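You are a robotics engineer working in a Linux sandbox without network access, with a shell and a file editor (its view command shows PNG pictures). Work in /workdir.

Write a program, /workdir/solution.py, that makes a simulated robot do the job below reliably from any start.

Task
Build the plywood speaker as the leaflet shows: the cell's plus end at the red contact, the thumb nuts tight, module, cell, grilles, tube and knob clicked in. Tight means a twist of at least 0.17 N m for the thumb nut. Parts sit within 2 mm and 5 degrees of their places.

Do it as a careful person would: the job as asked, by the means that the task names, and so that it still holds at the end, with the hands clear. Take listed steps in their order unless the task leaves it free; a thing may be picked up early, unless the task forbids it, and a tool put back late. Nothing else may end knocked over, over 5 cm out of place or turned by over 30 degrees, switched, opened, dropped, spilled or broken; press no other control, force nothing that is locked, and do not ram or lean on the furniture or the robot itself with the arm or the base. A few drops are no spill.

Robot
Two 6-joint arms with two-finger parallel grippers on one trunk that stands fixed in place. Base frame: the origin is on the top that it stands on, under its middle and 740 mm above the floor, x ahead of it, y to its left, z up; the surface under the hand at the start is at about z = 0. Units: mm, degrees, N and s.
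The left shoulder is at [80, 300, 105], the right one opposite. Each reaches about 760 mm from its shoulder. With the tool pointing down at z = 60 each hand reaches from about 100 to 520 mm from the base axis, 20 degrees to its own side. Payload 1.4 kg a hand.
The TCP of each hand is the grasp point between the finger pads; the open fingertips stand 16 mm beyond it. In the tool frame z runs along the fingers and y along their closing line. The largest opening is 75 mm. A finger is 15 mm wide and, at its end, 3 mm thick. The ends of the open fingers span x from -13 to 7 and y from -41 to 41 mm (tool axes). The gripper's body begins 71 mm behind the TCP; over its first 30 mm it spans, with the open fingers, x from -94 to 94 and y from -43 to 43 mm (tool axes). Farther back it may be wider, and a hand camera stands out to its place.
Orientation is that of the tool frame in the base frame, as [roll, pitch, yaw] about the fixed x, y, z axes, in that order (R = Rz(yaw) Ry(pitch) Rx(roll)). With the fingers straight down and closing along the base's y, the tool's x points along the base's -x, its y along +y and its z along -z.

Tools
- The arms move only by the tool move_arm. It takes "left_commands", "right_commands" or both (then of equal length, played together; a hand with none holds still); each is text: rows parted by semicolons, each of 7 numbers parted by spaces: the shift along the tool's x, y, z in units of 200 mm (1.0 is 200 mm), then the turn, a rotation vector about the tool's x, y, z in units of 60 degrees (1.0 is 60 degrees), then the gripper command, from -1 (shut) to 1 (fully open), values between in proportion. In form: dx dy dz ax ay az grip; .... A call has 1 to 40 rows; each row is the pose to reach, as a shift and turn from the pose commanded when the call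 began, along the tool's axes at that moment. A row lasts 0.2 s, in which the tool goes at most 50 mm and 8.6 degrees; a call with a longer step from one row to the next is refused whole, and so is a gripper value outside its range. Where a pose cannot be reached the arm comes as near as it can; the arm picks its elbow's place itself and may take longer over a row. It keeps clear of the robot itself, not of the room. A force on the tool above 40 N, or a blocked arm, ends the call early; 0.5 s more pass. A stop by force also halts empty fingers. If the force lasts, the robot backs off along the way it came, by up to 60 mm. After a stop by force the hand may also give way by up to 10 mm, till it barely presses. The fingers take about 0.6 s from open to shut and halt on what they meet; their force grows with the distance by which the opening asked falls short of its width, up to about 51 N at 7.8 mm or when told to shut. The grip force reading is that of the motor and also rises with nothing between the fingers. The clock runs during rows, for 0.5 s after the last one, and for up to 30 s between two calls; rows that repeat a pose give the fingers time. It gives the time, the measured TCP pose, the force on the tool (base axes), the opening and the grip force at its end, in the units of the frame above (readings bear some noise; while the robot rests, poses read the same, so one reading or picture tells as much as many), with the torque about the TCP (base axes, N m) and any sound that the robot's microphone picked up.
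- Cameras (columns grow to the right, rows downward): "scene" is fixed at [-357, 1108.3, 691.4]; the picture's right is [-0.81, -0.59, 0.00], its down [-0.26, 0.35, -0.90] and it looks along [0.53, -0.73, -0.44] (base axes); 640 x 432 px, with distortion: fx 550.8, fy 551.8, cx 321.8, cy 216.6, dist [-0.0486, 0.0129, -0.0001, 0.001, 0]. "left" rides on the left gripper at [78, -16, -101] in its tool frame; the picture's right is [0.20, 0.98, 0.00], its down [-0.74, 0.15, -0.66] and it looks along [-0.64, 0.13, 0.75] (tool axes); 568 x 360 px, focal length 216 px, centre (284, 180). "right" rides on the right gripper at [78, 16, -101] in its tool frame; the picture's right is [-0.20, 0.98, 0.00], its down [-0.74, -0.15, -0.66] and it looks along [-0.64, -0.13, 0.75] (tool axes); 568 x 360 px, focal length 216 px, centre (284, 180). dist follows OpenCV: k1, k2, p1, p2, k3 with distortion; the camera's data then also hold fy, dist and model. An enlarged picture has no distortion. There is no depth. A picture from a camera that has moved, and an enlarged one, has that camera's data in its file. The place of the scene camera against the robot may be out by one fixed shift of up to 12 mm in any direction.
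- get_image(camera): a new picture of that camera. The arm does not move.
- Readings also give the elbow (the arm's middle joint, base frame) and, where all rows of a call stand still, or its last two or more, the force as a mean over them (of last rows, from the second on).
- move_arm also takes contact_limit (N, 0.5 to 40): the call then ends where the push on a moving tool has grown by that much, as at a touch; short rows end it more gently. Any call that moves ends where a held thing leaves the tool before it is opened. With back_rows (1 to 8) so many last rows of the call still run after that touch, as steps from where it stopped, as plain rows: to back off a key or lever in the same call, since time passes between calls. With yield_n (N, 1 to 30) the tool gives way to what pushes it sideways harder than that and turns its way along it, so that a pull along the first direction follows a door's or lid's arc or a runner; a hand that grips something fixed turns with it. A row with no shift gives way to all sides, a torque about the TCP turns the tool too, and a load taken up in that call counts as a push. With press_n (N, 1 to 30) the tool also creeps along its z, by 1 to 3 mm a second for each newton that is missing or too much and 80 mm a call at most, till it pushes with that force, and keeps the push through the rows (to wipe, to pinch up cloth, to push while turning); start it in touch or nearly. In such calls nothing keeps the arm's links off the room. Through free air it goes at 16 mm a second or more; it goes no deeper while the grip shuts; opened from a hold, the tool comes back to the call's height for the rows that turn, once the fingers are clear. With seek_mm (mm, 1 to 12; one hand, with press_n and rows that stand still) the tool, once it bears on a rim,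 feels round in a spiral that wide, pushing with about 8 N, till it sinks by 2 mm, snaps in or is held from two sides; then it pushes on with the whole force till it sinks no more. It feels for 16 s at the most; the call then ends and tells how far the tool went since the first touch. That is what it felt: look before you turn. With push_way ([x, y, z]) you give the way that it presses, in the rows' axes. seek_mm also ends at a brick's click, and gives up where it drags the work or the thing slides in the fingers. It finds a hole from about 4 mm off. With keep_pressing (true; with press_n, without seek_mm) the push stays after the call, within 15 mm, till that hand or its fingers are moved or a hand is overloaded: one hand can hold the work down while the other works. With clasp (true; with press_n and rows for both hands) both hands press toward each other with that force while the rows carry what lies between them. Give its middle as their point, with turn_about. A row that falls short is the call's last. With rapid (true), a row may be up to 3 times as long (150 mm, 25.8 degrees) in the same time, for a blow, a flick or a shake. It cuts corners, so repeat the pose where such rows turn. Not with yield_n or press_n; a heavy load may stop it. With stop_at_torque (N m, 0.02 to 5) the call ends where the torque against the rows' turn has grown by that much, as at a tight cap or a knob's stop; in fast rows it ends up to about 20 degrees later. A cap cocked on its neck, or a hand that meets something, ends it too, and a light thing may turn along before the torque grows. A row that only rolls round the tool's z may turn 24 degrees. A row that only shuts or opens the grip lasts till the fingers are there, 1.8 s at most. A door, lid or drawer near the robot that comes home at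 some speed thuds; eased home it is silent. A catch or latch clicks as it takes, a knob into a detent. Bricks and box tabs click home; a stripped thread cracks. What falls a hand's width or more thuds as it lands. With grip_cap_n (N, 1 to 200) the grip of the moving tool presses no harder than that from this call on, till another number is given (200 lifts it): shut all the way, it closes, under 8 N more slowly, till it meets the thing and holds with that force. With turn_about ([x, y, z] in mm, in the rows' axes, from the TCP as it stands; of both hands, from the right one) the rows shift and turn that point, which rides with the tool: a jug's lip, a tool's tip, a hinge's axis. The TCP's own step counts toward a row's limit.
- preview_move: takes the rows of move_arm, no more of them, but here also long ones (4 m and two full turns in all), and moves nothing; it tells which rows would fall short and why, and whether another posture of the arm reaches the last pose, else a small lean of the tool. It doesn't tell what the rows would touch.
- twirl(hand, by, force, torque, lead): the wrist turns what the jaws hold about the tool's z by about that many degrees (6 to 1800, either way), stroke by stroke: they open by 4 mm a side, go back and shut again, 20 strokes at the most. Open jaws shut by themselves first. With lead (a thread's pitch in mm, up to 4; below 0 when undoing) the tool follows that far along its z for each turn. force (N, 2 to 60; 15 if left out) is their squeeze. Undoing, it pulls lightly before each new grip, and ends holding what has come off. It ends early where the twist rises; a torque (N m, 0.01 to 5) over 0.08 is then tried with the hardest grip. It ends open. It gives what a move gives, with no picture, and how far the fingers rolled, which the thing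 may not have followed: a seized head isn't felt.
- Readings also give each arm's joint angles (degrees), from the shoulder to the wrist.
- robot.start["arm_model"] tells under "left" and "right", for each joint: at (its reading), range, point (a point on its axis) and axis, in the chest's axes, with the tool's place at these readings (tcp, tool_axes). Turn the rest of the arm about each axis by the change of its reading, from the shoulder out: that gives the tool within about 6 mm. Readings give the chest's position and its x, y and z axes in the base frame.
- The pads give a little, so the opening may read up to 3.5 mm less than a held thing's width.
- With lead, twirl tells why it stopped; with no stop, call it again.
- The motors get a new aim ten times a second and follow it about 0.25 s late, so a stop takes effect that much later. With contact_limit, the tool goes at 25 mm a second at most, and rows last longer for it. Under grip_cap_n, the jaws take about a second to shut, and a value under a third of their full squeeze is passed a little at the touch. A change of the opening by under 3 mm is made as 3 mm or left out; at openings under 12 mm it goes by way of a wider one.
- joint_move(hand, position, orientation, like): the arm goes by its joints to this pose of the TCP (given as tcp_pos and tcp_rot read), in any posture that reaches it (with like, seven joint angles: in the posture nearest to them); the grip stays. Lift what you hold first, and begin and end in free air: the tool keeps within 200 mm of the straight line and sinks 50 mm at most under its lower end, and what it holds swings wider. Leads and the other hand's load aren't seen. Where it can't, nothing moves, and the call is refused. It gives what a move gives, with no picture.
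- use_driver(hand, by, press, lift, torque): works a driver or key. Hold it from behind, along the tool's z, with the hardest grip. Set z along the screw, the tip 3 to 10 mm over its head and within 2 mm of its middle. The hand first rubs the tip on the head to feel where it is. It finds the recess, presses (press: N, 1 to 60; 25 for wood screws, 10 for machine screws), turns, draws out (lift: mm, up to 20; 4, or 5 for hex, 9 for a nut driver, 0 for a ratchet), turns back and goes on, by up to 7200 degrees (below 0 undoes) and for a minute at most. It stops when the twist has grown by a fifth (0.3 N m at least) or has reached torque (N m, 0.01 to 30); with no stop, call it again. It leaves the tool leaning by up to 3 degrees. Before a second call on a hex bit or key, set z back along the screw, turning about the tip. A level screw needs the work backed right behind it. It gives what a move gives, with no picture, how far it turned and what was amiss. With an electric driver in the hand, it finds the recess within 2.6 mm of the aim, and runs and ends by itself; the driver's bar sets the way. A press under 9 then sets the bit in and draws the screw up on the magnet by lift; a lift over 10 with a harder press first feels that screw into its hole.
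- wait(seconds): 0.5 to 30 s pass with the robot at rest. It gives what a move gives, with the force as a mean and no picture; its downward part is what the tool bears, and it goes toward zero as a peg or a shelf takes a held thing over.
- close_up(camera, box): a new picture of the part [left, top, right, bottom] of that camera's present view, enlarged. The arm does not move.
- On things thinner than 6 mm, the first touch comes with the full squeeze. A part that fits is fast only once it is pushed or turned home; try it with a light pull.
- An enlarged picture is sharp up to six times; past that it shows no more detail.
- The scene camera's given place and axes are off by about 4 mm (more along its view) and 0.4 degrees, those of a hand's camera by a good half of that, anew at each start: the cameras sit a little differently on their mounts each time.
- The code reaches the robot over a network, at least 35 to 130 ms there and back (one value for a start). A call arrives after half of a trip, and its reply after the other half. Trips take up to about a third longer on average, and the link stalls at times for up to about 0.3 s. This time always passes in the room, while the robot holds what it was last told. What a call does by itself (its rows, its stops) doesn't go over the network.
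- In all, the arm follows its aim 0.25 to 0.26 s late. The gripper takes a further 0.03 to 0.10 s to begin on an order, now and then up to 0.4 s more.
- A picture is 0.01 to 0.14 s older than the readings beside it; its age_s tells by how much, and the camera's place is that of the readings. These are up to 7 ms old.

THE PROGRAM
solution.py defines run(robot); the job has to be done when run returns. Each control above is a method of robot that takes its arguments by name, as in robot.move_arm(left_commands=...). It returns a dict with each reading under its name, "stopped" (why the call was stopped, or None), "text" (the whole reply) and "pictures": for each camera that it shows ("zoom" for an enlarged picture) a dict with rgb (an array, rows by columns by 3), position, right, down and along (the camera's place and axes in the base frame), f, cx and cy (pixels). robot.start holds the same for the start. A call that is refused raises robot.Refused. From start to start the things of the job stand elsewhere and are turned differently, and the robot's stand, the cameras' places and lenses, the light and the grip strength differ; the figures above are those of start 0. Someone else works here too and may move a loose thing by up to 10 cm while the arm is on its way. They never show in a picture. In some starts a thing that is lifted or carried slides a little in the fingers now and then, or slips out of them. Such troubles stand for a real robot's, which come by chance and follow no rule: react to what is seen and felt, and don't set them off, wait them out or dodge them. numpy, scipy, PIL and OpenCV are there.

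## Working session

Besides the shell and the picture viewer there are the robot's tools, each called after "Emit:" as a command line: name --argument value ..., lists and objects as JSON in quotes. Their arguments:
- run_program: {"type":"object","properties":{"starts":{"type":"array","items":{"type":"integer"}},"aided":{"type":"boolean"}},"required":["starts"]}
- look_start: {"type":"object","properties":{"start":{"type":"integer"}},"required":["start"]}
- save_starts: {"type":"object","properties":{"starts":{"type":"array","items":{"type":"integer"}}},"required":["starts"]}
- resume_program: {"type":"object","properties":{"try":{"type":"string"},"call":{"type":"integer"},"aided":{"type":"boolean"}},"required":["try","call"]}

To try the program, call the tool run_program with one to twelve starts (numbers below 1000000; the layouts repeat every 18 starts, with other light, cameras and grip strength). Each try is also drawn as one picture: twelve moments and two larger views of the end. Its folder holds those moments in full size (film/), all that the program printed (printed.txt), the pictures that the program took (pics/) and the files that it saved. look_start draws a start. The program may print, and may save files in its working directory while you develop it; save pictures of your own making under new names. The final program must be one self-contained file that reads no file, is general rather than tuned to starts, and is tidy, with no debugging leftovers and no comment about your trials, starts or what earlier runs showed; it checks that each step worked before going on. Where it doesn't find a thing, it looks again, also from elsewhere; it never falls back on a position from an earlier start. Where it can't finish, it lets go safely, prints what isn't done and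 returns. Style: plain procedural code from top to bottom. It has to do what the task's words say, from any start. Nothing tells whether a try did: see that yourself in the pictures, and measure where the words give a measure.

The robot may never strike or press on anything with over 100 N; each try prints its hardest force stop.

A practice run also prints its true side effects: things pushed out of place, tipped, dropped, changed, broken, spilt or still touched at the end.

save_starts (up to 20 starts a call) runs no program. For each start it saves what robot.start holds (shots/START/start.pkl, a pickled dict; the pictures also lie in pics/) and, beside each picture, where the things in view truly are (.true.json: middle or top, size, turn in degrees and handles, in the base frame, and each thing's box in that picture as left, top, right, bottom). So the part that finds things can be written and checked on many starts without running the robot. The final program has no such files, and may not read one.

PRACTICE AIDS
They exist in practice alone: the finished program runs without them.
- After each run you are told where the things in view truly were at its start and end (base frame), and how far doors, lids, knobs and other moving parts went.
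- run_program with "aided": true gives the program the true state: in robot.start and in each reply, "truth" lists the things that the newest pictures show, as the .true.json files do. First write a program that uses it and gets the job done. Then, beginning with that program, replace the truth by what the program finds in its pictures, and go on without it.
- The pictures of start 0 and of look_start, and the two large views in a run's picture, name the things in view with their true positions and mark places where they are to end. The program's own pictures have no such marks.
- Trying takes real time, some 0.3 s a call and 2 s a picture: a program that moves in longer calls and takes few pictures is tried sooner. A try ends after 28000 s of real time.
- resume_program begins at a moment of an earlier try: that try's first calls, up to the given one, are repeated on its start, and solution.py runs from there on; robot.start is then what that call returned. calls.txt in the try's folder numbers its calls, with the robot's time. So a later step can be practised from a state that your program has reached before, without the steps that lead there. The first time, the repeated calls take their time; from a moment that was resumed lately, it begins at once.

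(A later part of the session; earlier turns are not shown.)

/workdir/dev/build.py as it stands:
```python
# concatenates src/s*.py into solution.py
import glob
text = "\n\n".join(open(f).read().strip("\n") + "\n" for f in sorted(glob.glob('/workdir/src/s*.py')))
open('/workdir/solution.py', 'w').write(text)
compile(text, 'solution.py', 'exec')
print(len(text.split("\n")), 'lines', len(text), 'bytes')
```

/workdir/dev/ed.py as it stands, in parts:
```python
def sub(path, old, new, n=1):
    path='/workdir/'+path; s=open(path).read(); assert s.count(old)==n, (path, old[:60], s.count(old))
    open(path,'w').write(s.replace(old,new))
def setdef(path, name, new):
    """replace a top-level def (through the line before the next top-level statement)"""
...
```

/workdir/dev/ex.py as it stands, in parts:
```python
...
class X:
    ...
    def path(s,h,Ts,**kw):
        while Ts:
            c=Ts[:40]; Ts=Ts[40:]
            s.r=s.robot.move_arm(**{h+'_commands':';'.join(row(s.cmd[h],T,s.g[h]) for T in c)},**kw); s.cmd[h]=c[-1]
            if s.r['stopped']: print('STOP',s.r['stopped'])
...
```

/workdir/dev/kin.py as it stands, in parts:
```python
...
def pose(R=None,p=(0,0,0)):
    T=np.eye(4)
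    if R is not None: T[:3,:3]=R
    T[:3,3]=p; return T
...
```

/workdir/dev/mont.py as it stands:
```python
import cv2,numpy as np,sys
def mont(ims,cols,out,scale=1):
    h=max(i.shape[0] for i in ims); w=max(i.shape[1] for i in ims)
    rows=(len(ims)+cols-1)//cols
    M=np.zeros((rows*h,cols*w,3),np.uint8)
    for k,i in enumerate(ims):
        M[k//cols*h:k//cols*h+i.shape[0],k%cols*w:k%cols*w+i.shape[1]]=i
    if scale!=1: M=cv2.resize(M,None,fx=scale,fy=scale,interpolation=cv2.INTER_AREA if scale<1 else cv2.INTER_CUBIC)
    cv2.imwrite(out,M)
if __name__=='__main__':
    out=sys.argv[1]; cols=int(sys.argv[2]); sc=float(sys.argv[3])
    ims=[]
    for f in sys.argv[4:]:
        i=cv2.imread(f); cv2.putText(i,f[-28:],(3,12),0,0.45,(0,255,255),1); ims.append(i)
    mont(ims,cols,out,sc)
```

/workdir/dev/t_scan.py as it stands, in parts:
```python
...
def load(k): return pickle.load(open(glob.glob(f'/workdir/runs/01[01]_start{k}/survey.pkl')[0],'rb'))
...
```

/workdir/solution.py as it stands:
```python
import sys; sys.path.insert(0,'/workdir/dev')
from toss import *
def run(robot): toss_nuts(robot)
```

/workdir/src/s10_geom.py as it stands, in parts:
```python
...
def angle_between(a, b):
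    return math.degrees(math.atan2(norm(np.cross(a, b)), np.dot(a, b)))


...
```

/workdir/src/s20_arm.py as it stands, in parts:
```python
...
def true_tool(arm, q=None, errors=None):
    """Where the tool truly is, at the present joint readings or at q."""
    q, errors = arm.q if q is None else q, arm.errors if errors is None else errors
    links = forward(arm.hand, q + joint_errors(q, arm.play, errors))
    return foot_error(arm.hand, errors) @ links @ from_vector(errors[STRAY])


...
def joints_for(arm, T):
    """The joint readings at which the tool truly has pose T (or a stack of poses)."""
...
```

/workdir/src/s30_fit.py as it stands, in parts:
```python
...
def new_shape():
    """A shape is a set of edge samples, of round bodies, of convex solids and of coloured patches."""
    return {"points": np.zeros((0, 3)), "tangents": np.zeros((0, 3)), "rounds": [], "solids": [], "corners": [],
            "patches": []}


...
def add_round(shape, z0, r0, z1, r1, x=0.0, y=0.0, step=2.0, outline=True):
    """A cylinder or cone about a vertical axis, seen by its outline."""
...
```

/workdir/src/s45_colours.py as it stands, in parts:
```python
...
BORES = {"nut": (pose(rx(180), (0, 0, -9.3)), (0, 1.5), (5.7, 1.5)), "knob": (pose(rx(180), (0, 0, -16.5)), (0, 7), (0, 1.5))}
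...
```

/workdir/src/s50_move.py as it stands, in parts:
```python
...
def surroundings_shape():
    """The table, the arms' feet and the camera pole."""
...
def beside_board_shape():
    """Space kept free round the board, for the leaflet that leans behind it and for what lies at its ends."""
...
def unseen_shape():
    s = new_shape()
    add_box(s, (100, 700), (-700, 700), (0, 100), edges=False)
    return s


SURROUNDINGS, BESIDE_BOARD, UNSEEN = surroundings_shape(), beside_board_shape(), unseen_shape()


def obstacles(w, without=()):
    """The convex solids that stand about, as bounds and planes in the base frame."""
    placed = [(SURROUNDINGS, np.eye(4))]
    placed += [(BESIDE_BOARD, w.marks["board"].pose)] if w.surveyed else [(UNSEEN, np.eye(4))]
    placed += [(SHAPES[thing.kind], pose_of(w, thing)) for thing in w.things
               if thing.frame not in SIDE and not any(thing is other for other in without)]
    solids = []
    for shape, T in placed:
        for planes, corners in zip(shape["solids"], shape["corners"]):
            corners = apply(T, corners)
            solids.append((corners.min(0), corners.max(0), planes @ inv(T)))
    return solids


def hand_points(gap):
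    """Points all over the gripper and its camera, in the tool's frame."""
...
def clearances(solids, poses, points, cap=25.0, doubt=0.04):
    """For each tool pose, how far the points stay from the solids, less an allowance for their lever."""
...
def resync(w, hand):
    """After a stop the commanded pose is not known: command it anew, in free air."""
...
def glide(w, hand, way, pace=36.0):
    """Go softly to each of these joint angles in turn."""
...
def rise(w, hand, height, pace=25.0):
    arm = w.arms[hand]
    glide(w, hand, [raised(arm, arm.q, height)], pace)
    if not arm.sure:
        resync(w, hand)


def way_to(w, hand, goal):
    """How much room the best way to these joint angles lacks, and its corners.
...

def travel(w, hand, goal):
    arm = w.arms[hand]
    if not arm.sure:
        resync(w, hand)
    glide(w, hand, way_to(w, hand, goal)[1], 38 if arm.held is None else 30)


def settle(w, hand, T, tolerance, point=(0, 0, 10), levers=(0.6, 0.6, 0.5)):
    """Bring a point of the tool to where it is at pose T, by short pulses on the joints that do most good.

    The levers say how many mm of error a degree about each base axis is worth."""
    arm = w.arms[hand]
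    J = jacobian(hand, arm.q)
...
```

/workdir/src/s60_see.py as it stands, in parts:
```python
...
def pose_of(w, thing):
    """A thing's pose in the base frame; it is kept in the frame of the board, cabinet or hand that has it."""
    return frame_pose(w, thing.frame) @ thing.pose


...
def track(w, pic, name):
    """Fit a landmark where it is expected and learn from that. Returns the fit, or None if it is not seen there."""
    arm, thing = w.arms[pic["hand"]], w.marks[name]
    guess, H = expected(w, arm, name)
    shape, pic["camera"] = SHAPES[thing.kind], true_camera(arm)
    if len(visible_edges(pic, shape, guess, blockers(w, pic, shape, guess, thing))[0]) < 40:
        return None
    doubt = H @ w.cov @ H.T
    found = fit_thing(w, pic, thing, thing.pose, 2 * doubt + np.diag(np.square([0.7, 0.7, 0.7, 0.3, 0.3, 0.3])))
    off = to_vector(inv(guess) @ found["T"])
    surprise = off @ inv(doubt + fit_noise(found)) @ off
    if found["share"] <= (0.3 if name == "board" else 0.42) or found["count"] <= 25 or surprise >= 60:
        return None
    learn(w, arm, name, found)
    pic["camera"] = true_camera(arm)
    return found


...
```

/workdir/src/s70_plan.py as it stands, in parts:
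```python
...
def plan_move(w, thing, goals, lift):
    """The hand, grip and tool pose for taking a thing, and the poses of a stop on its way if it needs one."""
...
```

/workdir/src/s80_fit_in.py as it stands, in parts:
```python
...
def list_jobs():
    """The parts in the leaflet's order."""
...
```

```bash
cd /workdir; cat src/s70_plan.py; sed -n 1,108p src/s20_arm.py
```

```text
# ---------------------------------------------------------------- choosing grips

def grips(points, lead, width, turns=(0,), tilts=(0, -15, 15, -30, 30), frame=np.eye(3), cost=0):
    """Tool poses in a thing's frame that have one of the points lead mm beyond the TCP."""
    return [SimpleNamespace(pose=pose(frame, point) @ tool((0, 0, 0), turn, tilt) @ shift(z=-lead), width=width,
                            cost=cost + abs(tilt) / 20 + norm(np.subtract(point, points[0])) / 10 * (len(points) > 2))
            for point in points for turn in turns for tilt in tilts]


STEEP = [side * tilt for tilt in (46, 56, 66, 90, 120, 135, 150, 178) for side in (-1, 1)]
SWAY = {"driver": (11, 22), "grille": (11, 22), "knob": (11, 22), "nut": (8, 16), "tube": (7, 14)}
GRIPS = {
    "cabinet": grips([(0, -49, -7), (0, 49, -7)], 9, 6, (0, 180), (0, -15, 15)),
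    "cell": grips([(0, 0, 0), (0, 0, -20), (0, 0, 20)], 11, 18, (0, 180), (0, -8, 8, -16, 16, -30, 30), ry(-90))
    + grips([(0, 0, 0), (0, 0, -20), (0, 0, 20)], 13.2, 18, (0, 180), (0, -10, 10), ry(-90), cost=8)
    + grips([(0, 0, 0)], 12, 65, (90, 270), (0,), ry(-90)),
    "module": grips([(-1.5, 0, 8.5)], 12.5, 12.8, (0,), (0, 15)) + grips([(1, 0, 8.5)], 12.5, 12.8, (180,), (0, -13, 15))
    + grips([(0, 0, 28)], 11, 6, range(0, 360, 45), (0, -15, 15), cost=9),
    "partition": grips([(0, 0, -8)], 10, 4, (90,))
    + [grip for end in (-1, 1) for lead, tilts in ((13.9, (0,)), (14.6, (-12, 12)))
       for grip in grips([(0, y * end, -22.85) for y in (36, 26, 16)], lead, 45.7, (90 * end,), tilts, ry(90))],
    "panel": grips([(0, -19.6, -2.5)], 13, 64.8, (0, 180), (0, -12, 12))
    + grips([(0, -19.6, -2.5)], 14.5, 64.8, (0, 180), (1,)),
    "nut": grips([(0, 0, -5)], 10, 21.6) + grips([(0, 0, -5)], 12, 21.6, tilts=STEEP[:10])
    + grips([(0, 0, -8)], 12, 21.6, tilts=STEEP[10:]),
    "driver": grips([(0, 0, -3)], 13.8, 52, tilts=(0,)) + grips([(0, 0, -3)], 9, 52, tilts=np.r_[-95:-19:15, 20:96:15])
    + grips([(0, 0, -28)], 11, 32, tilts=STEEP[6:]),
    "grille": grips([(0, 0, -5)], 12.5, 59, tilts=(0,)) + grips([(0, 0, -5)], 13.8, 59, tilts=(-18, 18)),
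    "tube": grips([(0, 0, -3.5)], 15, 30, tilts=(0,)) + grips([(0, 0, -3.5)], 15.5, 30, tilts=(-15, 15))
    + grips([(0, 0, -3.5)], 12, 30, tilts=STEEP[:8]) + grips([(0, 0, -20)], 11, 22.4, tilts=STEEP[8:]),
    "knob": grips([(0, 0, -7)], 11, 22) + grips([(0, 0, -7)], 12, 22, tilts=STEEP),
}


def alike(kind):
    """The turns about its own z that leave a thing as it was."""
    period = KINDS[kind][1] or (5 if kind == "cell" else 10)
    return np.array([pose(rz(a)) for a in range(0, 360, period)])


def best_pose(arm, solids, poses, gap, lift, shunned=()):
    """The cost and the best of these tool poses, each to be reached from lift mm above it."""
    q, above = joints_for(arm, poses), joints_for(arm, shift(z=lift) @ poses)
    margin = np.minimum(room(q), room(above))
    lean = np.degrees(np.arccos(np.clip(-poses[:, 2, 2], -1, 1)))
    costs = lean / 8 + np.maximum(16 - margin, 0) / 3 + np.abs(q[:, 5]) / 100
    costs += sum(6 * (norm(q - failed, axis=1) < 25) for failed in shunned)
    costs[(margin < 2.5) | (lean > 50)] = np.inf
    order, points, best = np.argsort(costs), hand_points(gap), (np.inf, None)
    line_of_sight = np.linspace([6, 0, 2], arm.mount[:3, 3], 14)
    for batch in np.array_split(order, len(order) // 6 + 1):
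        if costs[batch[0]] >= best[0]:
            break
        totals = costs[batch] + np.maximum(6 - clearances(solids, shift(z=6) @ poses[batch], points, 8), 0)
        totals[clearances(solids, poses[batch], points, 8) < -0.5] = np.inf
        totals += np.clip(6 - clearances(solids, poses[batch], line_of_sight, 8, 0), 0, 7)
        own = np.array([min(own_gap(arm.hand, joints[k], points) for joints in (q, above)) for k in batch])
        totals += np.where(own < 1, np.inf, np.maximum(15 - own, 0) ** 2 / 12)
        if totals.min() < best[0]:
            best = (totals.min(), poses[batch[totals.argmin()]])
    return best


def ways_to_grip(w, thing, places, lift, keys=None):
    """For each hand and grip that suit the thing at one of these poses: the cost and the tool's pose."""
    solids, ways = obstacles(w, [thing]), {}
    poses = (np.array(places)[:, None] @ alike(thing.kind)).reshape(-1, 4, 4)
    for hand, k in keys or itertools.product(SIDE, range(len(GRIPS[thing.kind]))):
        grip = GRIPS[thing.kind][k]
        cost, T = best_pose(w.arms[hand], solids, poses @ grip.pose, grip.width + 4, lift, thing.shunned)
        if cost < np.inf:
            ways[hand, k] = (cost + grip.cost, T)
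    return ways


def way_to_put(w, thing, places, lift):
    """The cost, and the pose to give the thing in the hand, for putting it at one of these poses."""
    arm = w.arms[thing.frame]
    poses = (np.array(places)[:, None] @ alike(thing.kind)).reshape(-1, 4, 4) @ inv(thing.pose)
    cost, T = best_pose(arm, obstacles(w), poses, arm.gap + 7, lift, thing.shunned)
    return cost, None if T is None else T @ thing.pose


def free_gap(solids, kind, T):
    """How far a thing at pose T stays from all that stands higher than the mat."""
    shape = SHAPES[kind]
    points = np.vstack([shape["points"][::2]] + shape["corners"])
    placed = apply(T, points)
    lowest = placed[:, 2].min()
    points = np.vstack([placed, np.c_[placed[:, :2], np.full(len(placed), lowest + 3)]]) - T[:3, 3]
    tall = [solid for solid in solids if solid[1][2] > lowest + 3]
    return clearances(tall, shift(*T[:3, 3])[None], points, 30, 0)[0]


def resting_places(w, thing, near, rest):
    """Free spots on the mat where the thing may be set down between two grips, the nearest first."""
    board, solids = w.marks["board"].pose, obstacles(w, [thing])
    tilt, height = rest
    if thing.kind == "cabinet":
        spots, yaws, least = np.mgrid[-130:-89:20, -80:81:20], range(0, 360, 15), 8
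    else:
        spots, yaws, least = np.mgrid[-120:121:30, -315:316:35], range(0, 360, 45) if tilt or KINDS[thing.kind][1] else (0,), 16
    spots = sorted(spots.reshape(2, -1).T, key=lambda spot: norm(apply(board, [*spot, 0])[:2] - near[:2]))
    for x, y in spots:
        for yaw in yaws:
            T = board @ pose(tipped(thing.kind, yaw, tilt), (x, y, height))
            if free_gap(solids, thing.kind, T) > least:
                yield T


def swayed(kind, T):
    """Poses near T from which the thing settles to T when it is let go."""
    corners, tilts = np.vstack(SHAPES[kind]["corners"]), SWAY.get(kind, ())
    poses = [pose(rz(a) @ ry(tilt) @ rz(-a) @ T[:3, :3], T[:3, 3]) for a in range(0, 360, 30) for tilt in tilts]
    poses += [T @ pose(ry(30))] if kind in ("driver", "tube") and abs(T[2, 2]) < 0.5 else []
    return [T] + [shift(z=apply(T, corners)[:, 2].min() - apply(U, corners)[:, 2].min()) @ U for U in poses]


def plans_by_a_stop(w, thing, takes, puts, near):
    """Plans that set the thing down upright on its way, to be taken anew as its place needs it."""
    plans = []
    for stop in itertools.islice(resting_places(w, thing, near, mat_rests(thing.kind)[0]), 150):
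        second = min([way[0] + puts[key][0] for key, way in ways_to_grip(w, thing, [stop], 12, puts).items()], default=0)
        if second:
            stops = swayed(thing.kind, stop)
            plans += [(takes[key][0] + way[0] + second + 10, key, stops)
                      for key, way in ways_to_grip(w, thing, stops, 12, takes).items()]
        if len({id(plan[2]) for plan in plans}) > 11:
            break
    return plans


def plans_to_better(w, thing, takes, rest):
    """Plans that only get the thing to this way of resting, at a spot where it is easier to take."""
    here, plans = pose_of(w, thing), []
    near = np.array([300, np.clip(here[1, 3], -200, 200)])
    for stop in itertools.islice(resting_places(w, thing, near, rest), 0, 330, 3):
        ways = ways_to_grip(w, thing, swayed(thing.kind, stop), 12, takes) if norm(stop - here) > 15 else {}
        onward = ways_to_grip(w, thing, [stop], 12) if ways else {}
        rest_of_way = min([way[0] + 20 * GRIPS[thing.kind][key[1]].cost for key, way in onward.items()], default=999)
        plans += [(takes[key][0] + way[0] + rest_of_way, key, swayed(thing.kind, stop)) for key, way in ways.items()]
        if len({id(plan[2]) for plan in plans}) > 11:
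            break
    return plans


def plan_move(w, thing, goals, lift):
    """The hand, grip and tool pose for taking a thing, and the poses of a stop on its way if it needs one."""
    here = pose_of(w, thing)
    takes = ways_to_grip(w, thing, [here], 12)
    puts = ways_to_grip(w, thing, goals, lift)
    if not takes:
        raise Gone(thing)
    if not puts:
        raise Trouble(f"no grip reaches the {thing.kind}'s place")
    plans = [(takes[key][0] + puts[key][0], key, None) for key in takes if key in puts]
    if thing.kind == "partition":
        plans = plans or [(way[0], key, None) for key, way in takes.items()]
    elif min([plan[0] for plan in plans], default=np.inf) > 14:
        plans += plans_by_a_stop(w, thing, takes, puts, (here[:3, 3] + goals[0][:3, 3]) / 2)
    for rest in sorted(mat_rests(thing.kind)):
        if not plans and rest[0] < angle_between(here[:3, 2], [0, 0, 1]) + 15:
            plans = plans_to_better(w, thing, takes, rest)
    if not plans:
        raise Trouble(f"no way to take the {thing.kind} to its place")
    cost, key, stops = min(plans, key=lambda plan: plan[0])
    return SimpleNamespace(hand=key[0], grip=GRIPS[thing.kind][key[1]], tool=takes[key][1], stops=stops, cost=cost)
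# ---------------------------------------------------------------- the arms as they are read and as they truly stand

SIDE = {"left": 1, "right": -1}
OTHER = {"left": "right", "right": "left"}
LOWEST = np.array([-148, -88, 2, -88, 2, -118])
HIGHEST = np.array([173, 118, 175, 88, 178, 118])
WRIST_TO_TCP = np.array([44.0, 0.0, 166.2])
UPPER_ARM, FOREARM, FOREARM_BEND = 264.0, math.hypot(60, 245), math.atan2(60, 245)
STIFFNESS = np.array([80, 80, 80, 10, 10, 10]) * 1000 * (np.pi / 180) ** 2
BACKLASH = np.array([0.18, 0.1, 0.1, 0.1, 0.1, 0.1])
DRAG = np.array([[0.35, 1.0, 0.6, 0.6, 0.7, 0.75], [0.35, 1.0, 1.1, 0.5, 0.7, 0.7]])

OFFSET, CAMERA, SAG, PLAY = slice(0, 6), slice(6, 12), slice(12, 17), slice(17, 23)
FOOT, GAIN, STRAY = slice(23, 29), slice(29, 35), slice(35, 41)
ERROR_MEAN = np.r_[0, 0.2, 0, 0.3, -1, 0, np.zeros(6), 0.7, 0.6, 0.8, 1.6, -1.4,
                   -0.18, -0.04, -0.02, -0.04, -0.06, -0.03, np.zeros(18)]
ERROR_SIGMA = np.r_[0.8, 0.9, 0.9, 1.2, 1.2, 2.5, 3, 3, 3.5, 0.7, 0.7, 0.7, np.full(5, 0.8),
                    np.full(6, 0.05), 3, 3, 3, 0.7, 0.7, 0.3, np.full(6, 1.0), np.full(3, 0.35), np.full(3, 0.1)]


def shoulder(hand):
    return np.array([60.0, 300.0 * SIDE[hand], 105.0])


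def forward(hand, q):
    """The tool's pose as it is read at joint angles q."""
    side, pitch = SIDE[hand], q[1] + q[2] + q[3] - 180
    swing = rz(-side * q[0])
    wrist = [20, 0, 0] + ry(q[1])[:, 2] * UPPER_ARM + ry(q[1] + q[2]) @ [-60, 0, 245] - ry(pitch)[:, 2] * 74
    R = swing @ ry(pitch) @ rx(side * (q[4] - 90)) @ rz(side * q[5]) @ DOWN
    return pose(R, shoulder(hand) + swing @ wrist + R @ WRIST_TO_TCP)


def inverse(hand, T):
    """Joint angles for one tool pose or a stack of them; a stretched elbow stands for out of reach."""
    side, D = SIDE[hand], T[..., :3, :3] @ DOWN
    x, y, z = np.moveaxis(T[..., :3, 3] - T[..., :3, :3] @ WRIST_TO_TCP - shoulder(hand), -1, 0)
    swing = np.arctan2(y, x)
    c, s = np.cos(swing)[..., None], np.sin(swing)[..., None]
    ahead, across = c * D[..., 0, :] + s * D[..., 1, :], c * D[..., 1, :] - s * D[..., 0, :]
    pitch = np.arctan2(ahead[..., 2], D[..., 2, 2])
    out, up = np.hypot(x, y) - 20 + 74 * np.sin(pitch), z + 74 * np.cos(pitch)
    bend = np.arccos(np.clip((out ** 2 + up ** 2 - UPPER_ARM ** 2 - FOREARM ** 2) / (2 * UPPER_ARM * FOREARM), -1, 1))
    lean = np.arctan2(out, up) - np.arctan2(FOREARM * np.sin(bend), UPPER_ARM + FOREARM * np.cos(bend))
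    elbow = bend + FOREARM_BEND
    return np.degrees(np.stack([-side * swing, lean, elbow, pitch + np.pi - lean - elbow,
                                np.pi / 2 - side * np.arcsin(np.clip(across[..., 2], -1, 1)),
                                side * np.arctan2(across[..., 0], across[..., 1])], axis=-1))


def room(q):
    """Degrees left to the nearest joint limit, or to an elbow that is too straight."""
    return np.minimum(np.minimum(q - LOWEST, HIGHEST - q).min(axis=-1), q[..., 2] - 35)


def jacobian(hand, q):
    """The tool's shift and turn, in base axes, for one degree of each joint."""
    T = forward(hand, q)
    moves = np.array([to_vector(inv(T) @ forward(hand, q + 0.01 * e)) * 100 for e in np.eye(6)]).T
    return np.vstack([T[:3, :3] @ moves[:3], T[:3, :3] @ moves[3:]])


def joint_errors(q, play, errors):
    """How far the links truly stand from the motors' readings."""
    angles = np.stack([q[..., 1], q[..., 1] + q[..., 2] - 13.8, q[..., 1:4].sum(-1), q[..., 4] - 90], axis=-1)
    a, b, c, d, e = errors[SAG]
    levers = np.array([[0, a, 0, 0, 0, 0], [0, b, c, 0, 0, 0], [0, 0, 0, d, 0, 0], [0, 0, 0, 0, e, 0]])
    return (errors[OFFSET] + (np.sin(np.radians(angles)) - [0, 1, 0, 0]) @ levers + errors[PLAY] * play
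            + errors[GAIN] * (q - [55, 10, 90, 75, 90, -30]) / 100)


def foot_error(hand, errors):
    foot = shift(*shoulder(hand)[:2])
    return foot @ from_vector(errors[FOOT]) @ inv(foot)


def true_tool(arm, q=None, errors=None):
    """Where the tool truly is, at the present joint readings or at q."""
    q, errors = arm.q if q is None else q, arm.errors if errors is None else errors
    links = forward(arm.hand, q + joint_errors(q, arm.play, errors))
    return foot_error(arm.hand, errors) @ links @ from_vector(errors[STRAY])


def camera_mount(arm, errors=None):
    return arm.mount @ from_vector((arm.errors if errors is None else errors)[CAMERA])


def true_camera(arm, errors=None):
    return true_tool(arm, None, errors) @ camera_mount(arm, errors)


def joints_for(arm, T):
    """The joint readings at which the tool truly has pose T (or a stack of poses)."""
    links = inverse(arm.hand, inv(foot_error(arm.hand, arm.errors)) @ T @ inv(from_vector(arm.errors[STRAY])))
    q = links
    for _ in range(2):
        q = links - joint_errors(q, arm.play, arm.errors)
    return q


def read_pose(reading, hand):
    R = Rotation.from_euler("xyz", reading[hand + "_tcp_rot"], degrees=True).as_matrix()
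    return pose(R, reading[hand + "_tcp_pos"])


def picture_pose(pic):
    axes = np.array([pic["right"], pic["down"], pic["along"]]).T
    return pose(Rotation.from_matrix(axes).as_matrix(), pic["position"])
```

```bash
cd /workdir; grep -n "^\[23[2-9]\]\|^\[24[0-9]\]\|^\[25[0-9]\]" runs/052_start136/log.txt | cut -c1-170 | head -40; ls runs/052_start136/pics | grep "^23[4-9]\|^24" | head; cat dev/dm.py
```

```text
231:[232] PRINT in its place: panel
232:[232] SAVED 11 call 232 t 341.4
233:[232] ===== nut t=341 wall 1725
234:[232] PLAN nut (203 -136 26) left cost 6.0 lean 0 stop None t=341
235:[233] travel left (203.5 -134.9 62.6) q (65 49 50 82 88 73) miss (-0.2 -0.3 -0.1 0.2 0.0 -0.0)
236:[234] fit#110 speaker z1.0 e0.88 c1.00 n306 s2.5 d (0.8 -0.3 1.2) (0.3 -0.4 0.6)
237:[234] fit#111 board z1.0 e0.88 c1.00 n153 s3.2 d (-2.1 -1.1 0.5) (0.0 0.1 -0.3)
238:[235] fit#112 nut z3.6 e0.80 c1.00 n106 s0.8 d (-3.0 -1.2 0.4) (0.6 -0.0 0.0)
239:[235] fit#113 nut z3.6 e0.80 c1.00 n105 s0.7 d (0.2 0.0 0.1) (0.2 -0.0 0.0)
240:[238] settle True tol 1.5 (0.7 -0.3 1.7) (-0.1 0.1 -0.2)
241:[239] fit#114 speaker z1.0 e0.86 c1.00 n221 s1.5 d (0.0 0.5 0.1) (-0.1 -0.2 0.4)
242:[239] fit#115 board z1.0 e0.87 c1.00 n127 s3.3 d (-2.1 -0.9 0.0) (0.1 0.2 -0.4)
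243:[240] fit#116 nut z3.6 e0.84 c0.98 n111 s0.4 d (-0.5 -0.0 -0.1) (0.4 0.2 0.0)
244:[240] fit#117 nut z3.6 e0.83 c0.98 n110 s0.5 d (-0.0 -0.1 0.0) (0.3 0.1 0.0)
245:[246] settle False tol 0.8 (1.9 -3.7 10.2) (-1.5 -0.2 -0.1)
246:[246] TRACE goal (66 49 56 76 88 74) (-0.1 -0.9 -0.9 0.1 -0.1 -0.5) (-0.2 -0.5 -1.5 0.7 -0.2 -0.4) (-0.3 -0.4 -1.6 0.8 -0.6 -0.5) (-0.2 -0.6 -1.2 0.3 -0.4 -0.5) (-0.1
247:[246] PRINT trouble: the fingers do not get to the nut
248:[248] PLAN nut (199 -137 26) left cost 5.6 lean 0 stop None t=365
249:[249] travel left (198.9 -132.6 48.8) q (76 46 57 80 88 -96) miss (0.0 1.2 0.6 0.3 0.5 -0.3)
250:[250] fit#118 speaker z1.0 e0.86 c1.00 n158 s3.4 d (2.1 0.6 -0.2) (-0.6 -0.1 0.6)
251:[250] fit#119 board z1.0 e0.69 c0.77 n53 s2.4 d (-1.0 -1.3 -0.9) (-0.1 -0.1 -0.1)
252:[251] fit#120 nut z3.6 e0.77 c0.98 n100 s0.7 d (2.9 -1.4 0.3) (-0.2 0.1 0.0)
253:[251] fit#121 nut z3.6 e0.76 c0.98 n99 s0.4 d (-0.1 -0.1 0.1) (-0.1 0.0 0.0)
254:[255] settle True tol 1.5 (0.8 0.5 -1.5) (0.0 0.4 0.1)
255:[256] fit#122 speaker z1.0 e0.84 c1.00 n127 s2.7 d (0.9 -0.2 0.1) (-0.3 -0.2 0.7)
256:[256] fit#123 board z1.0 e0.73 c0.63 n58 s2.2 d (-1.1 -1.0 -0.8) (0.0 -0.2 -0.0)
257:[257] fit#124 nut z3.6 e0.79 c1.00 n104 s0.2 d (0.2 0.1 0.1) (0.1 -0.2 0.0)
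258:[257] fit#125 nut z3.6 e0.79 c1.00 n104 s0.3 d (-0.1 -0.0 0.0) (0.0 -0.1 0.0)
235_left.json
235_left.png
236_left.json
236_left.png
237_zoom.json
237_zoom.png
243_left.json
243_left.png
244_zoom.json
244_zoom.png
import sys,glob,cv2; from mont import mont
# dm.py RUN COLS SCALE n n n
d=sorted(glob.glob('/workdir/runs/'+sys.argv[1]+'*'))[-1]; sc=float(sys.argv[3])
mont([cv2.resize(cv2.imread(glob.glob(d+'/dbg/%03d_*.jpg'%int(n))[0]),None,fx=sc,fy=sc,interpolation=cv2.INTER_AREA) for n in sys.argv[4:]],int(sys.argv[2]),'/workdir/v/a.png')
```

```bash
cd /workdir; python3 dev/dm.py 052_start136 2 0.9 110 115 118 123
```

```text
(no output)
```

View /workdir/v/a.png

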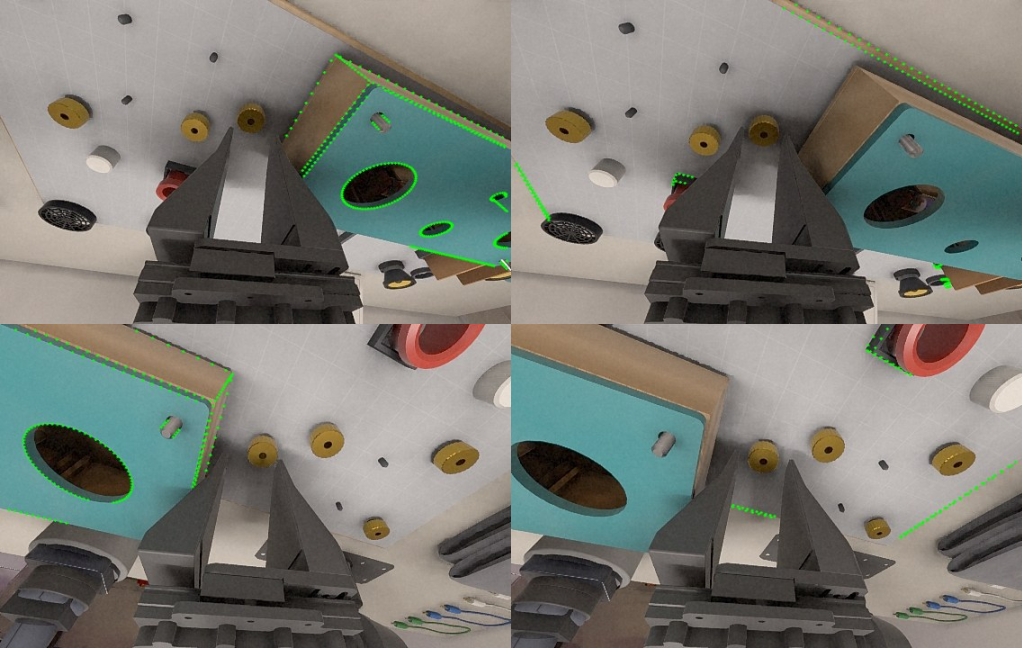

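```bash
cd /workdir; python3 dev/dm.py 052_start136 2 0.9 177 181 14 18; grep -n "PRINT.*do not get to" -B13 runs/052_start13[123]/log.txt | grep  "PLAN\|travel\|settle\|TRACE"| cut -c14-190; grep -n "stud\|def cabinet_shape" -A3 src/s40_shapes.py | head -50
```

```text
t131/log.txt-235-[216] travel left (250.3 -106.7 60.1) q (58 49 50 83 92 75) miss (0.3 0.1 -0.1 0.0 -0.0 -0.1)
t131/log.txt-240-[225] settle False tol 1.5 (1.1 -2.4 0.0) (-0.5 -0.1 -0.1)
t131/log.txt-241-[225] TRACE goal (58 48 54 79 92 75) (0.2 0.3 -0.5 -0.5 -0.1 -0.1) (0.3 0.3 -0.9 0.2 0.4 -0.1) (-0.1 0.2 -0.8 0.1 -0.4 -0.2) (-0.0 0.3 -0.5 -0.3 -0.3 -0.4) (-0.
t131/log.txt-246-[233] settle False tol 0.8 (1.5 -2.7 10.5) (-1.4 -0.7 -0.2)
t131/log.txt-247-[233] TRACE goal (58 48 57 76 92 75) (0.0 -1.2 -0.5 -0.1 -0.2 -0.1) (0.0 -0.6 -1.3 0.8 -0.2 -0.1) (0.1 -0.1 -2.3 1.6 -0.0 -0.0) (-0.0 -0.9 -0.8 0.2 -0.1 -0.3) (
t132/log.txt-330-[280] settle False tol 1.5 (0.0 -0.5 3.7) (-0.2 0.2 0.2)
t132/log.txt-331-[280] TRACE goal (-1 34 82 80 79 -41) (0.1 -0.8 0.1 0.1 0.3 -0.1) (0.1 -0.6 -0.1 0.4 0.2 -0.1) (0.0 -0.3 -0.4 0.6 0.2 -0.1) (0.0 -0.2 -0.5 0.7 0.2 -0.1) (0.0 0.
t132/log.txt-338-[288] settle False tol 0.8 (0.5 -0.5 18.8) (0.0 -1.1 -0.1)
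t132/log.txt-339-[288] TRACE goal (-1 35 85 77 79 -41) (0.0 -1.4 -2.5 3.2 0.0 -0.0) (0.0 -1.7 -2.1 2.9 0.0 0.0) (0.1 -2.1 -1.7 2.4 -0.0 0.0) (0.0 -2.0 -1.7 2.6 -0.0 0.0) (-0.0 -
t133/log.txt-496-[430] settle True tol 1.5 (1.1 -0.2 0.4) (0.0 -0.4 -0.2)
t133/log.txt-502-[438] settle False tol 0.8 (-2.8 1.9 0.8) (0.6 0.6 -0.1)
t133/log.txt-503-[438] TRACE goal (-24 -15 145 18 63 -27) (-0.3 -0.5 -0.0 1.1 -0.3 0.2) (-0.0 -0.5 -0.0 1.1 -0.2 0.3) (-0.0 -0.5 -0.0 1.1 -0.2 0.3) (-0.0 -0.5 -0.0 1.1 -0.2 0.3)
3:def cabinet_shape(closed):
4-    """Origin in the middle of the rim; +x points to the red contact, +y to the cell's side."""
5-    s = new_shape()
6-    add_rectangle(s, -135, 135, -52, 52, 0, 3)
```

View /workdir/v/a.png

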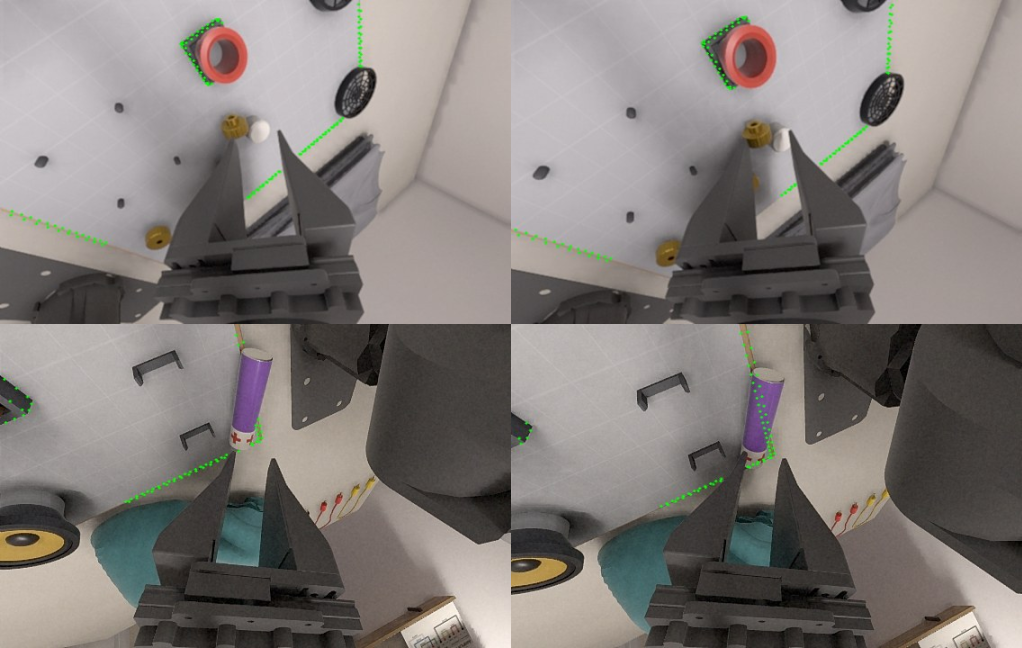

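```bash
cd /workdir; sed -n 1,32p src/s40_shapes.py; grep -n "^\[730\] PRINT" -B14 runs/052_start127/log.txt | grep -v "fit#.*\(board\|speaker\)" | cut -c1-150; echo; grep -n "^\[333\] PRINT" -B14 runs/052_start131/log.txt | grep -v "fit#.*\(board\|speaker\)" | cut -c1-150; echo; grep -n "^\[532\] PRINT" -B14 runs/052_start131/log.txt | grep -v "fit#.*\(board\|speaker\)" | cut -c1-150
```

```text
# ---------------------------------------------------------------- the parts' shapes

def cabinet_shape(closed):
    """Origin in the middle of the rim; +x points to the red contact, +y to the cell's side."""
    s = new_shape()
    add_rectangle(s, -135, 135, -52, 52, 0, 3)
    add_rectangle(s, -135, 135, -52, 52, -52, 8)
    for a, b in CORNERS:
        add_line(s, (135 * a, 52 * b, -52), (135 * a, 52 * b, 0), 4)
        add_round(s, 5 * closed, 2.45, 13, 2.45, 123 * a, 40 * b)
    if closed:
        add_box(s, (-135, 135), (-52, 52), (-52, 5), edges=False)
        add_round(s, 5, 3, 16.5, 3, 0, -24, 1)
        add_panel_face(s, 5)
        return s
    add_box(s, (-135, 135), (-52, 52), (-52, -45.8), edges=False)
    add_box(s, (-12.8, 12.8), (-16, -10), (-45.7, -22.3), edges=False)
    add_rectangle(s, -12.8, 12.8, -16, -10, -22.3, 2)
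    for a in (-1, 1):
        add_box(s, (-135, 135), (46 * a, 52 * a), (-52, 0), edges=False)
        add_box(s, (129 * a, 135 * a), (-52, 52), (-52, 0), edges=False)
        for z, step in ((0, 3), (-45.7, 8)):
            add_line(s, (-116, 46 * a, z), (116, 46 * a, z), step)
            add_line(s, (129 * a, -33, z), (129 * a, 33, z), step)
        add_box(s, (34.4 * a, 36.5 * a), (12, 32), (-45.7, -26), edges=False)
        add_rectangle(s, 34.4 * a, 36.5 * a, 12, 32, -26, 2)
        for y in (12, 32):
            add_line(s, (35.4 * a, y, -45.7), (35.4 * a, y, -26), 3)
        add_circle(s, 19 * a, -34, -22, 3.5)
    for a, b in CORNERS:
        add_box(s, (117 * a, 129 * a), (34 * b, 46 * b), (-45.7, -0.2), edges=False)
        for end in ((117 * a, 46 * b, -0.2), (129 * a, 34 * b, -0.2), (117 * a, 34 * b, -45.7)):
873-[725] travel right (239.4 -219.1 58.8) q (44 -41 152 37 126 45) miss (0.2 -0.6 -0.2 0.0 0.2 0.5)
876-[727] fit#405 nut z3.6 e0.70 c0.64 n128 s0.2 d (0.1 0.5 -0.1) (-0.3 -0.4 -0.0)
877-[727] best_rest tilt 180 -> 180
878-[727] fit#406 nut z3.6 e0.70 c0.64 n128 s0.1 d (0.1 -0.0 -0.0) (-0.0 -0.1 -0.0)
879-[727] fit#407 nut z3.6 e0.70 c0.66 n128 s0.5 d (-0.1 0.0 -0.0) (-0.2 -0.2 -0.0)
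880-[728] settle True tol 1.5 (0.6 -1.1 -0.5) (-0.4 0.0 0.1)
883-[730] fit#410 nut z3.6 e0.68 c0.55 n122 s0.2 d (-0.2 -0.0 -0.2) (0.2 -0.4 0.0)
884-[730] best_rest tilt 179 -> 1
885-[730] fit#411 nut z3.6 e0.59 c0.25 n102 s3.1 d (-1.5 0.4 -0.5) (1.6 11.7 0.0)
886-[730] fit#412 nut z3.6 e0.38 c0.50 n61 s3.3 d (5.8 -3.2 1.0) (-0.1 0.1 0.0)
887:[730] PRINT trouble: the nut is not where it was

361-[327]  fit#189 nut z3.6 e0.78 c1.00 n69 s1.0 d (-0.1 -0.3 -0.1) (-1.1 0.8 -0.1)
362-[327]  best_rest tilt 3 -> 1
363-[327]  fit#190 nut z3.6 e0.68 c1.00 n89 s0.5 d (0.0 0.1 -0.2) (0.8 -1.5 0.0)
364-[327]  fit#191 nut z3.6 e0.61 c0.93 n80 s0.8 d (-0.3 -0.1 -0.0) (-0.3 -0.3 -0.0)
366-[328] FOUND nut (308.2 -234.5 26.0) tilt 0 merit 0.59
367-[328] PLAN nut (229 -166 26) left cost 5.2 lean 0 stop None t=530
368-[329] travel right (239.2 -369.1 161.0) q (-17 -8 103 80 91 -12) miss (0.2 -0.0 -0.2 0.4 0.2 0.3)
369-[331] travel left (229.0 -167.4 59.6) q (73 52 43 85 92 -110) miss (0.0 0.2 -0.1 -0.1 0.0 -0.2)
372-[333] fit#195 nut z3.6 e0.08 c0.00 n8 s3.6 d (-13.6 10.5 2.1) (1.4 1.2 -0.0)
373-[333] fit#196 nut z3.6 e0.07 c0.00 n7 s0.5 d (-0.9 0.1 -0.0) (-0.0 0.0 0.0)
374:[333] PRINT trouble: the nut is not where it was

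656-[525] PLAN nut (309 -235 11) right cost 78.8 lean 45 stop (389 -71 22) t=972
657-[526] travel right (301.4 -237.5 54.7) q (19 -36 153 13 96 3) miss (-0.4 0.1 0.2 -0.3 -0.3 -0.1)
659-[528] fit#360 nut z3.6 e0.69 c0.85 n125 s0.2 d (0.0 -0.7 0.2) (0.1 -0.1 0.0)
660-[528] best_rest tilt 180 -> 180
661-[528] fit#361 nut z3.6 e0.69 c0.85 n125 s0.1 d (-0.1 -0.0 0.0) (-0.0 -0.0 0.0)
662-[528] fit#362 nut z3.6 e0.69 c0.85 n125 s0.2 d (0.1 -0.0 0.0) (-0.0 -0.0 -0.0)
663-[530] settle True tol 1.5 (0.5 -0.1 1.3) (-0.1 -0.5 -0.3)
665-[532] fit#364 nut z3.6 e0.67 c0.83 n122 s0.4 d (-0.2 0.6 -0.1) (-0.2 -0.0 -0.0)
666-[532] best_rest tilt 180 -> 0
667-[532] fit#365 nut z3.6 e0.68 c0.73 n92 s1.5 d (2.1 0.1 -0.5) (-0.0 -0.1 -0.0)
668-[532] fit#366 nut z3.6 e0.32 c1.00 n51 s1.3 d (-0.5 -0.1 -0.5) (0.2 -0.1 -0.0)
669-[532] PLAN nut (305 -235 22) right cost 0.2 lean 1 stop None t=1014
670:[532] PRINT trouble: the nut is not where it was
```

```bash
cd /workdir; python3 - <<'E'
import sys,glob,cv2,pickle; sys.path.insert(0,'dev')
from mont import mont
import numpy as np
ims=[]
for run,n in (('127',405),('127',410),('131',360),('131',364),('131',189)):
    d=pickle.load(open(f'runs/052_start{run}/dbg/{n:03d}.pkl','rb')); im=cv2.imdecode(d['jpg'],1)[...,::-1]
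    p=d['pic']; c=d['T'][:3,3]+d['T'][:3,2]*-7; u,v=(c[:2]/c[2]*p['f']+[p['cx'],p['cy']]).astype(int)
    im=cv2.copyMakeBorder(im,120,120,120,120,0)[v:v+240,u:u+240]; ims.append(np.ascontiguousarray(im))
mont(ims,5,'v/a.png')
E
grep -n "BORES" src/*.py | head -3; grep -n "def support" -A8 src/*.py; grep -n "def merit_of" -A4 src/*.py
```

```text
src/s45_colours.py:88:BORES = {"nut": (pose(rx(180), (0, 0, -9.3)), (0, 1.5), (5.7, 1.5)), "knob": (pose(rx(180), (0, 0, -16.5)), (0, 7), (0, 1.5))}
src/s75_handle.py:48:    if thing.kind not in BORES or abs(T[2, 2]) < 0.95:
src/s75_handle.py:50:    over, *rings = BORES[thing.kind]
src/s65_survey.py:24:def support(found):
src/s65_survey.py-25-    """How many more edges speak for a fit than against it."""
src/s65_survey.py-26-    return found["count"] * (1 - 0.45 / max(found["share"], 0.01))
src/s65_survey.py-27-
src/s65_survey.py-28-
src/s65_survey.py-29-def turned_round(w, pics, name):
src/s65_survey.py-30-    """Evidence that a landmark stands the other way round than is thought."""
src/s65_survey.py-31-    thing, evidence = w.marks[name], 0.0
src/s65_survey.py-32-    shape = SHAPES[thing.kind]
src/s65_survey.py:49:def merit_of(found):
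src/s65_survey.py-50-    return found["share"] * found["colour"] * min(1.0, 4.5 / max(found["strain"], 1)) ** 2
src/s65_survey.py-51-
src/s65_survey.py-52-
src/s65_survey.py-53-def middle_of(w, thing):
```

View /workdir/v/a.png

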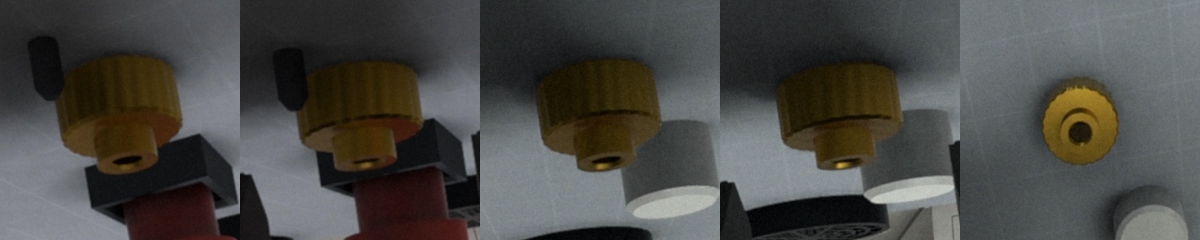

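```bash
cd /workdir; grep -n "def reach" -A22 src/*.py | cut -d- -f3- ; python3 - <<'E'
import sys; sys.path.insert(0,'dev')
from ed import sub,setdef
setdef('src/s50_move.py','travel','''def travel(w, hand, goal):
    """Go to these joint angles; fingers that are to open on the way first rise till they have room for it."""
    arm = w.arms[hand]
    if not arm.sure:
        resync(w, hand)
    grip, gaps = arm.grip, np.arange(arm.gap + 4, (arm.grip + 1) * 37.5, 8)
    if any(clearances(obstacles(w), true_tool(arm)[None], hand_points(gap))[0] < 2 for gap in gaps):
        arm.grip = arm.gap / 37.5 - 1
        rise(w, hand, 36)
        arm.grip = grip
    glide(w, hand, way_to(w, hand, goal)[1], 38 if arm.held is None else 30)
''')
sub('src/s50_move.py','''SURROUNDINGS, BESIDE_BOARD, UNSEEN = surroundings_shape(), beside_board_shape(), unseen_shape()
''','''def round_studs_shape():
    """Space kept free round the cabinet's studs, which are thinner than the hand's points lie apart."""
    s = new_shape()
    for a, b in CORNERS:
        add_round(s, 0, 9.5, 13, 9.5, 123 * a, 40 * b)
    return s


SURROUNDINGS, BESIDE_BOARD, UNSEEN, ROUND_STUDS = surroundings_shape(), beside_board_shape(), unseen_shape(), round_studs_shape()
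''')
sub('src/s50_move.py','''    placed += [(SHAPES[thing.kind], pose_of(w, thing)) for thing in w.things
               if thing.frame not in SIDE and not any(thing is other for other in without)]
''','''    things = [thing for thing in w.things if thing.frame not in SIDE and not any(thing is other for other in without)]
    placed += [(SHAPES[thing.kind], pose_of(w, thing)) for thing in things]
    placed += [(ROUND_STUDS, thing.pose) for thing in things if thing.kind == "speaker"]
''')
sub('src/s60_see.py','''    if found["share"] <= (0.3 if name == "board" else 0.42) or''','''    if found["share"] <= (0.3 if name == "board" else 0.52 if w.surveyed else 0.42) or''')
sub('src/s45_colours.py','''BORES = {"nut": (pose(rx(180), (0, 0, -9.3)), (0, 1.5), (5.7, 1.5)), "knob": (pose(rx(180), (0, 0, -16.5)), (0, 7), (0, 1.5))}''',
'''BORES = {"nut": (pose(rx(180), (0, 0, -9.3)), 55, (0, 1.5), (5.7, 1.5)),
         "knob": (pose(rx(180), (0, 0, -16.5)), 90, (0, 7), (0, 1.5))}''')
sub('src/s75_handle.py','''    over, *rings = BORES[thing.kind]
''','''    over, flattest, *rings = BORES[thing.kind]
    if angle_between(pic["camera"][:3, 3] - T[:3, 3], [0, 0, 1]) > flattest:
        return False
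''')
E
sed -n 84,90p src/s45_colours.py; grep -n "def add_round" -A14 src/s30_fit.py; python3 - <<'E'
import sys,pickle; sys.path.insert(0,'/workdir/dev')
from lib import *
for run,n in (('127',405),('127',410),('131',360),('131',364),('131',189),('136',112)):
    d=pickle.load(open(f'/workdir/runs/052_start{run}/dbg/{n:03d}.pkl','rb')); C=d['pic']['camera']; T=C@d['T']
    print(n,angle_between(C[:3,3]-T[:3,3],[0,0,1]))
E
```

```text
src/s65_survey.py:162:def reach(w, hand, goal):
    """Travel with the other hand out of the way, unless that one is holding the work down."""
    if not w.arms[OTHER[hand]].bearing:
        park(w, OTHER[hand])
    travel(w, hand, goal)


def take_view(w, hand):
    arm, wide = w.arms[hand], take_picture(w, hand)
    if arm.balance is None:
        arm.balance = wide["balance"] = white_balance(wide)
    return SimpleNamespace(hand=hand, reading=w.reading, play=arm.play,
                           pics=[wide] + [take_picture(w, hand, box) for box in TILES])


def survey(w):
    """Look over the whole board with both hands and find all that belongs to the job."""
    views = []
    for hand, arm in w.arms.items():
        for view in VIEWS:
            travel(w, hand, joints_for(arm, view_pose(hand, view)))
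            if view is VIEWS[0]:
                calibrate_fingers(w, hand)
          "knob": [(90, 11), (180, 0)]}
ROUND = [kind for kind in KINDS if KINDS[kind][1] == 0]
# For things whose outline is alike either way up: the turn that shows them so, and as height and radius in the
# upright pose a ring that is light and a ring that lies in the dark bore when they are in truth upside down.
BORES = {"nut": (pose(rx(180), (0, 0, -9.3)), 55, (0, 1.5), (5.7, 1.5)),
         "knob": (pose(rx(180), (0, 0, -16.5)), 90, (0, 7), (0, 1.5))}

48:def add_round(shape, z0, r0, z1, r1, x=0.0, y=0.0, step=2.0, outline=True):
49-    """A cylinder or cone about a vertical axis, seen by its outline."""
50-    a = np.linspace(0, 2 * np.pi, 20, endpoint=False)
51-    add_solid(shape, np.vstack([np.c_[x + r * np.cos(a), y + r * np.sin(a), z + 0 * a]
52-                                for z, r in ((z0, r0), (z1, r1))]))
53-    if outline:
54-        shape["rounds"].append((x, y, z0, r0, z1, r1, step))
55-
56-
57-def hidden(solids, eye, points, margin):
58-    """Which points lie behind or inside one of the solids, each grown by margin."""
59-    if not solids:
60-        return np.zeros(len(points), bool)
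61-    planes = np.vstack(solids)
62-    starts = np.cumsum([0] + [len(s) for s in solids[:-1]])
405 65.42827913689464
410 71.8523584378336
360 67.30592891740136
364 72.16169529660577
189 18.837072732214292
112 29.733235768282984
```

```bash
cd /workdir; export OMP_NUM_THREADS=1; python3 - <<'E'
import sys,pickle,time; sys.path.insert(0,'/workdir/dev')
import lib
from lib import *
w,n=pickle.load(open('runs/052_start139/state_10.pkl','rb'))
for hand,arm in w.arms.items():
  for want in (41,75,23):
    gaps=np.arange(arm.gap+4,want,8); t=time.time()
    print(hand,arm.gap,want,[round(clearances(obstacles(w), true_tool(arm)[None], hand_points(g))[0],1) for g in gaps],round(time.time()-t,3))
for run in ('136','131'):
    w,n=pickle.load(open(f'runs/052_start{run}/state_11.pkl','rb'))
    for task in list_jobs()[5:9]:
        for nut in [t for t in w.things if t.kind=='nut'][:2]:
            p=plan_move(w,nut,[w.marks['cabinet'].pose@task.seat],task.entry+4)
            print(run,np.round(pose_of(w,nut)[:3,3]),p.hand,round(p.cost,1),np.round(joints_for(w.arms[p.hand],p.tool)),p.stops is not None)
E
python3 dev/build.py; python3 -c "import ast;ast.parse(open('solution.py').read())"; wc solution.py; awk 'length>135' solution.py | wc -l
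```

```text
left 31.0 41 [np.float64(2.4)] 0.006
left 31.0 75 [np.float64(2.4), np.float64(-1.7), np.float64(-2.8), np.float64(-0.5), np.float64(2.8)] 0.022
left 31.0 23 [] 0.0
right 75.1 41 [] 0.0
right 75.1 75 [] 0.0
right 75.1 23 [] 0.0
136 [ 164. -275.   26.] right 9.8 [  1.  -7. 138.  65.  87.  13.] False
136 [ 252. -260.   26.] right 9.6 [ 13. -17. 140.  43.  95.   7.] False
136 [ 164. -275.   26.] right 11.0 [  1.  -7. 138.  65.  87.  13.] False
136 [ 252. -260.   26.] right 10.9 [ 10.  14. 116.  66.  90.   3.] False
136 [ 164. -275.   26.] right 8.5 [  1.  -7. 138.  65.  87.  13.] False
136 [ 252. -260.   26.] right 2.9 [ 13.  -1. 128.  54.  92.  -4.] False
136 [ 164. -275.   26.] right 8.5 [  1.  -7. 138.  65.  87.  13.] False
136 [ 252. -260.   26.] right 3.2 [ 13.  -1. 128.  54.  92.  -4.] False
131 [ 253. -105.   26.] left 11.6 [ 63.  42.  66.  68. 107.  80.] False
131 [ 229. -166.   26.] left 7.8 [  73.   52.   50.   79.   92. -110.] False
131 [ 253. -105.   26.] left 11.6 [ 63.  42.  66.  68. 107.  80.] False
131 [ 229. -166.   26.] left 7.6 [  73.   52.   50.   79.   92. -110.] False
131 [ 253. -105.   26.] right 8.9 [ 29.   8. 121.  49.  75.  74.] False
131 [ 229. -166.   26.] right 2.8 [ 37.   1. 125.  50.  90.  13.] False
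131 [ 253. -105.   26.] right 9.1 [ 29.   8. 121.  49.  75.  74.] False
131 [ 229. -166.   26.] right 2.8 [ 37.   1. 125.  50.  90.  13.] False
2791 lines 130137 bytes
  2790  17698 130137 solution.py
2
```

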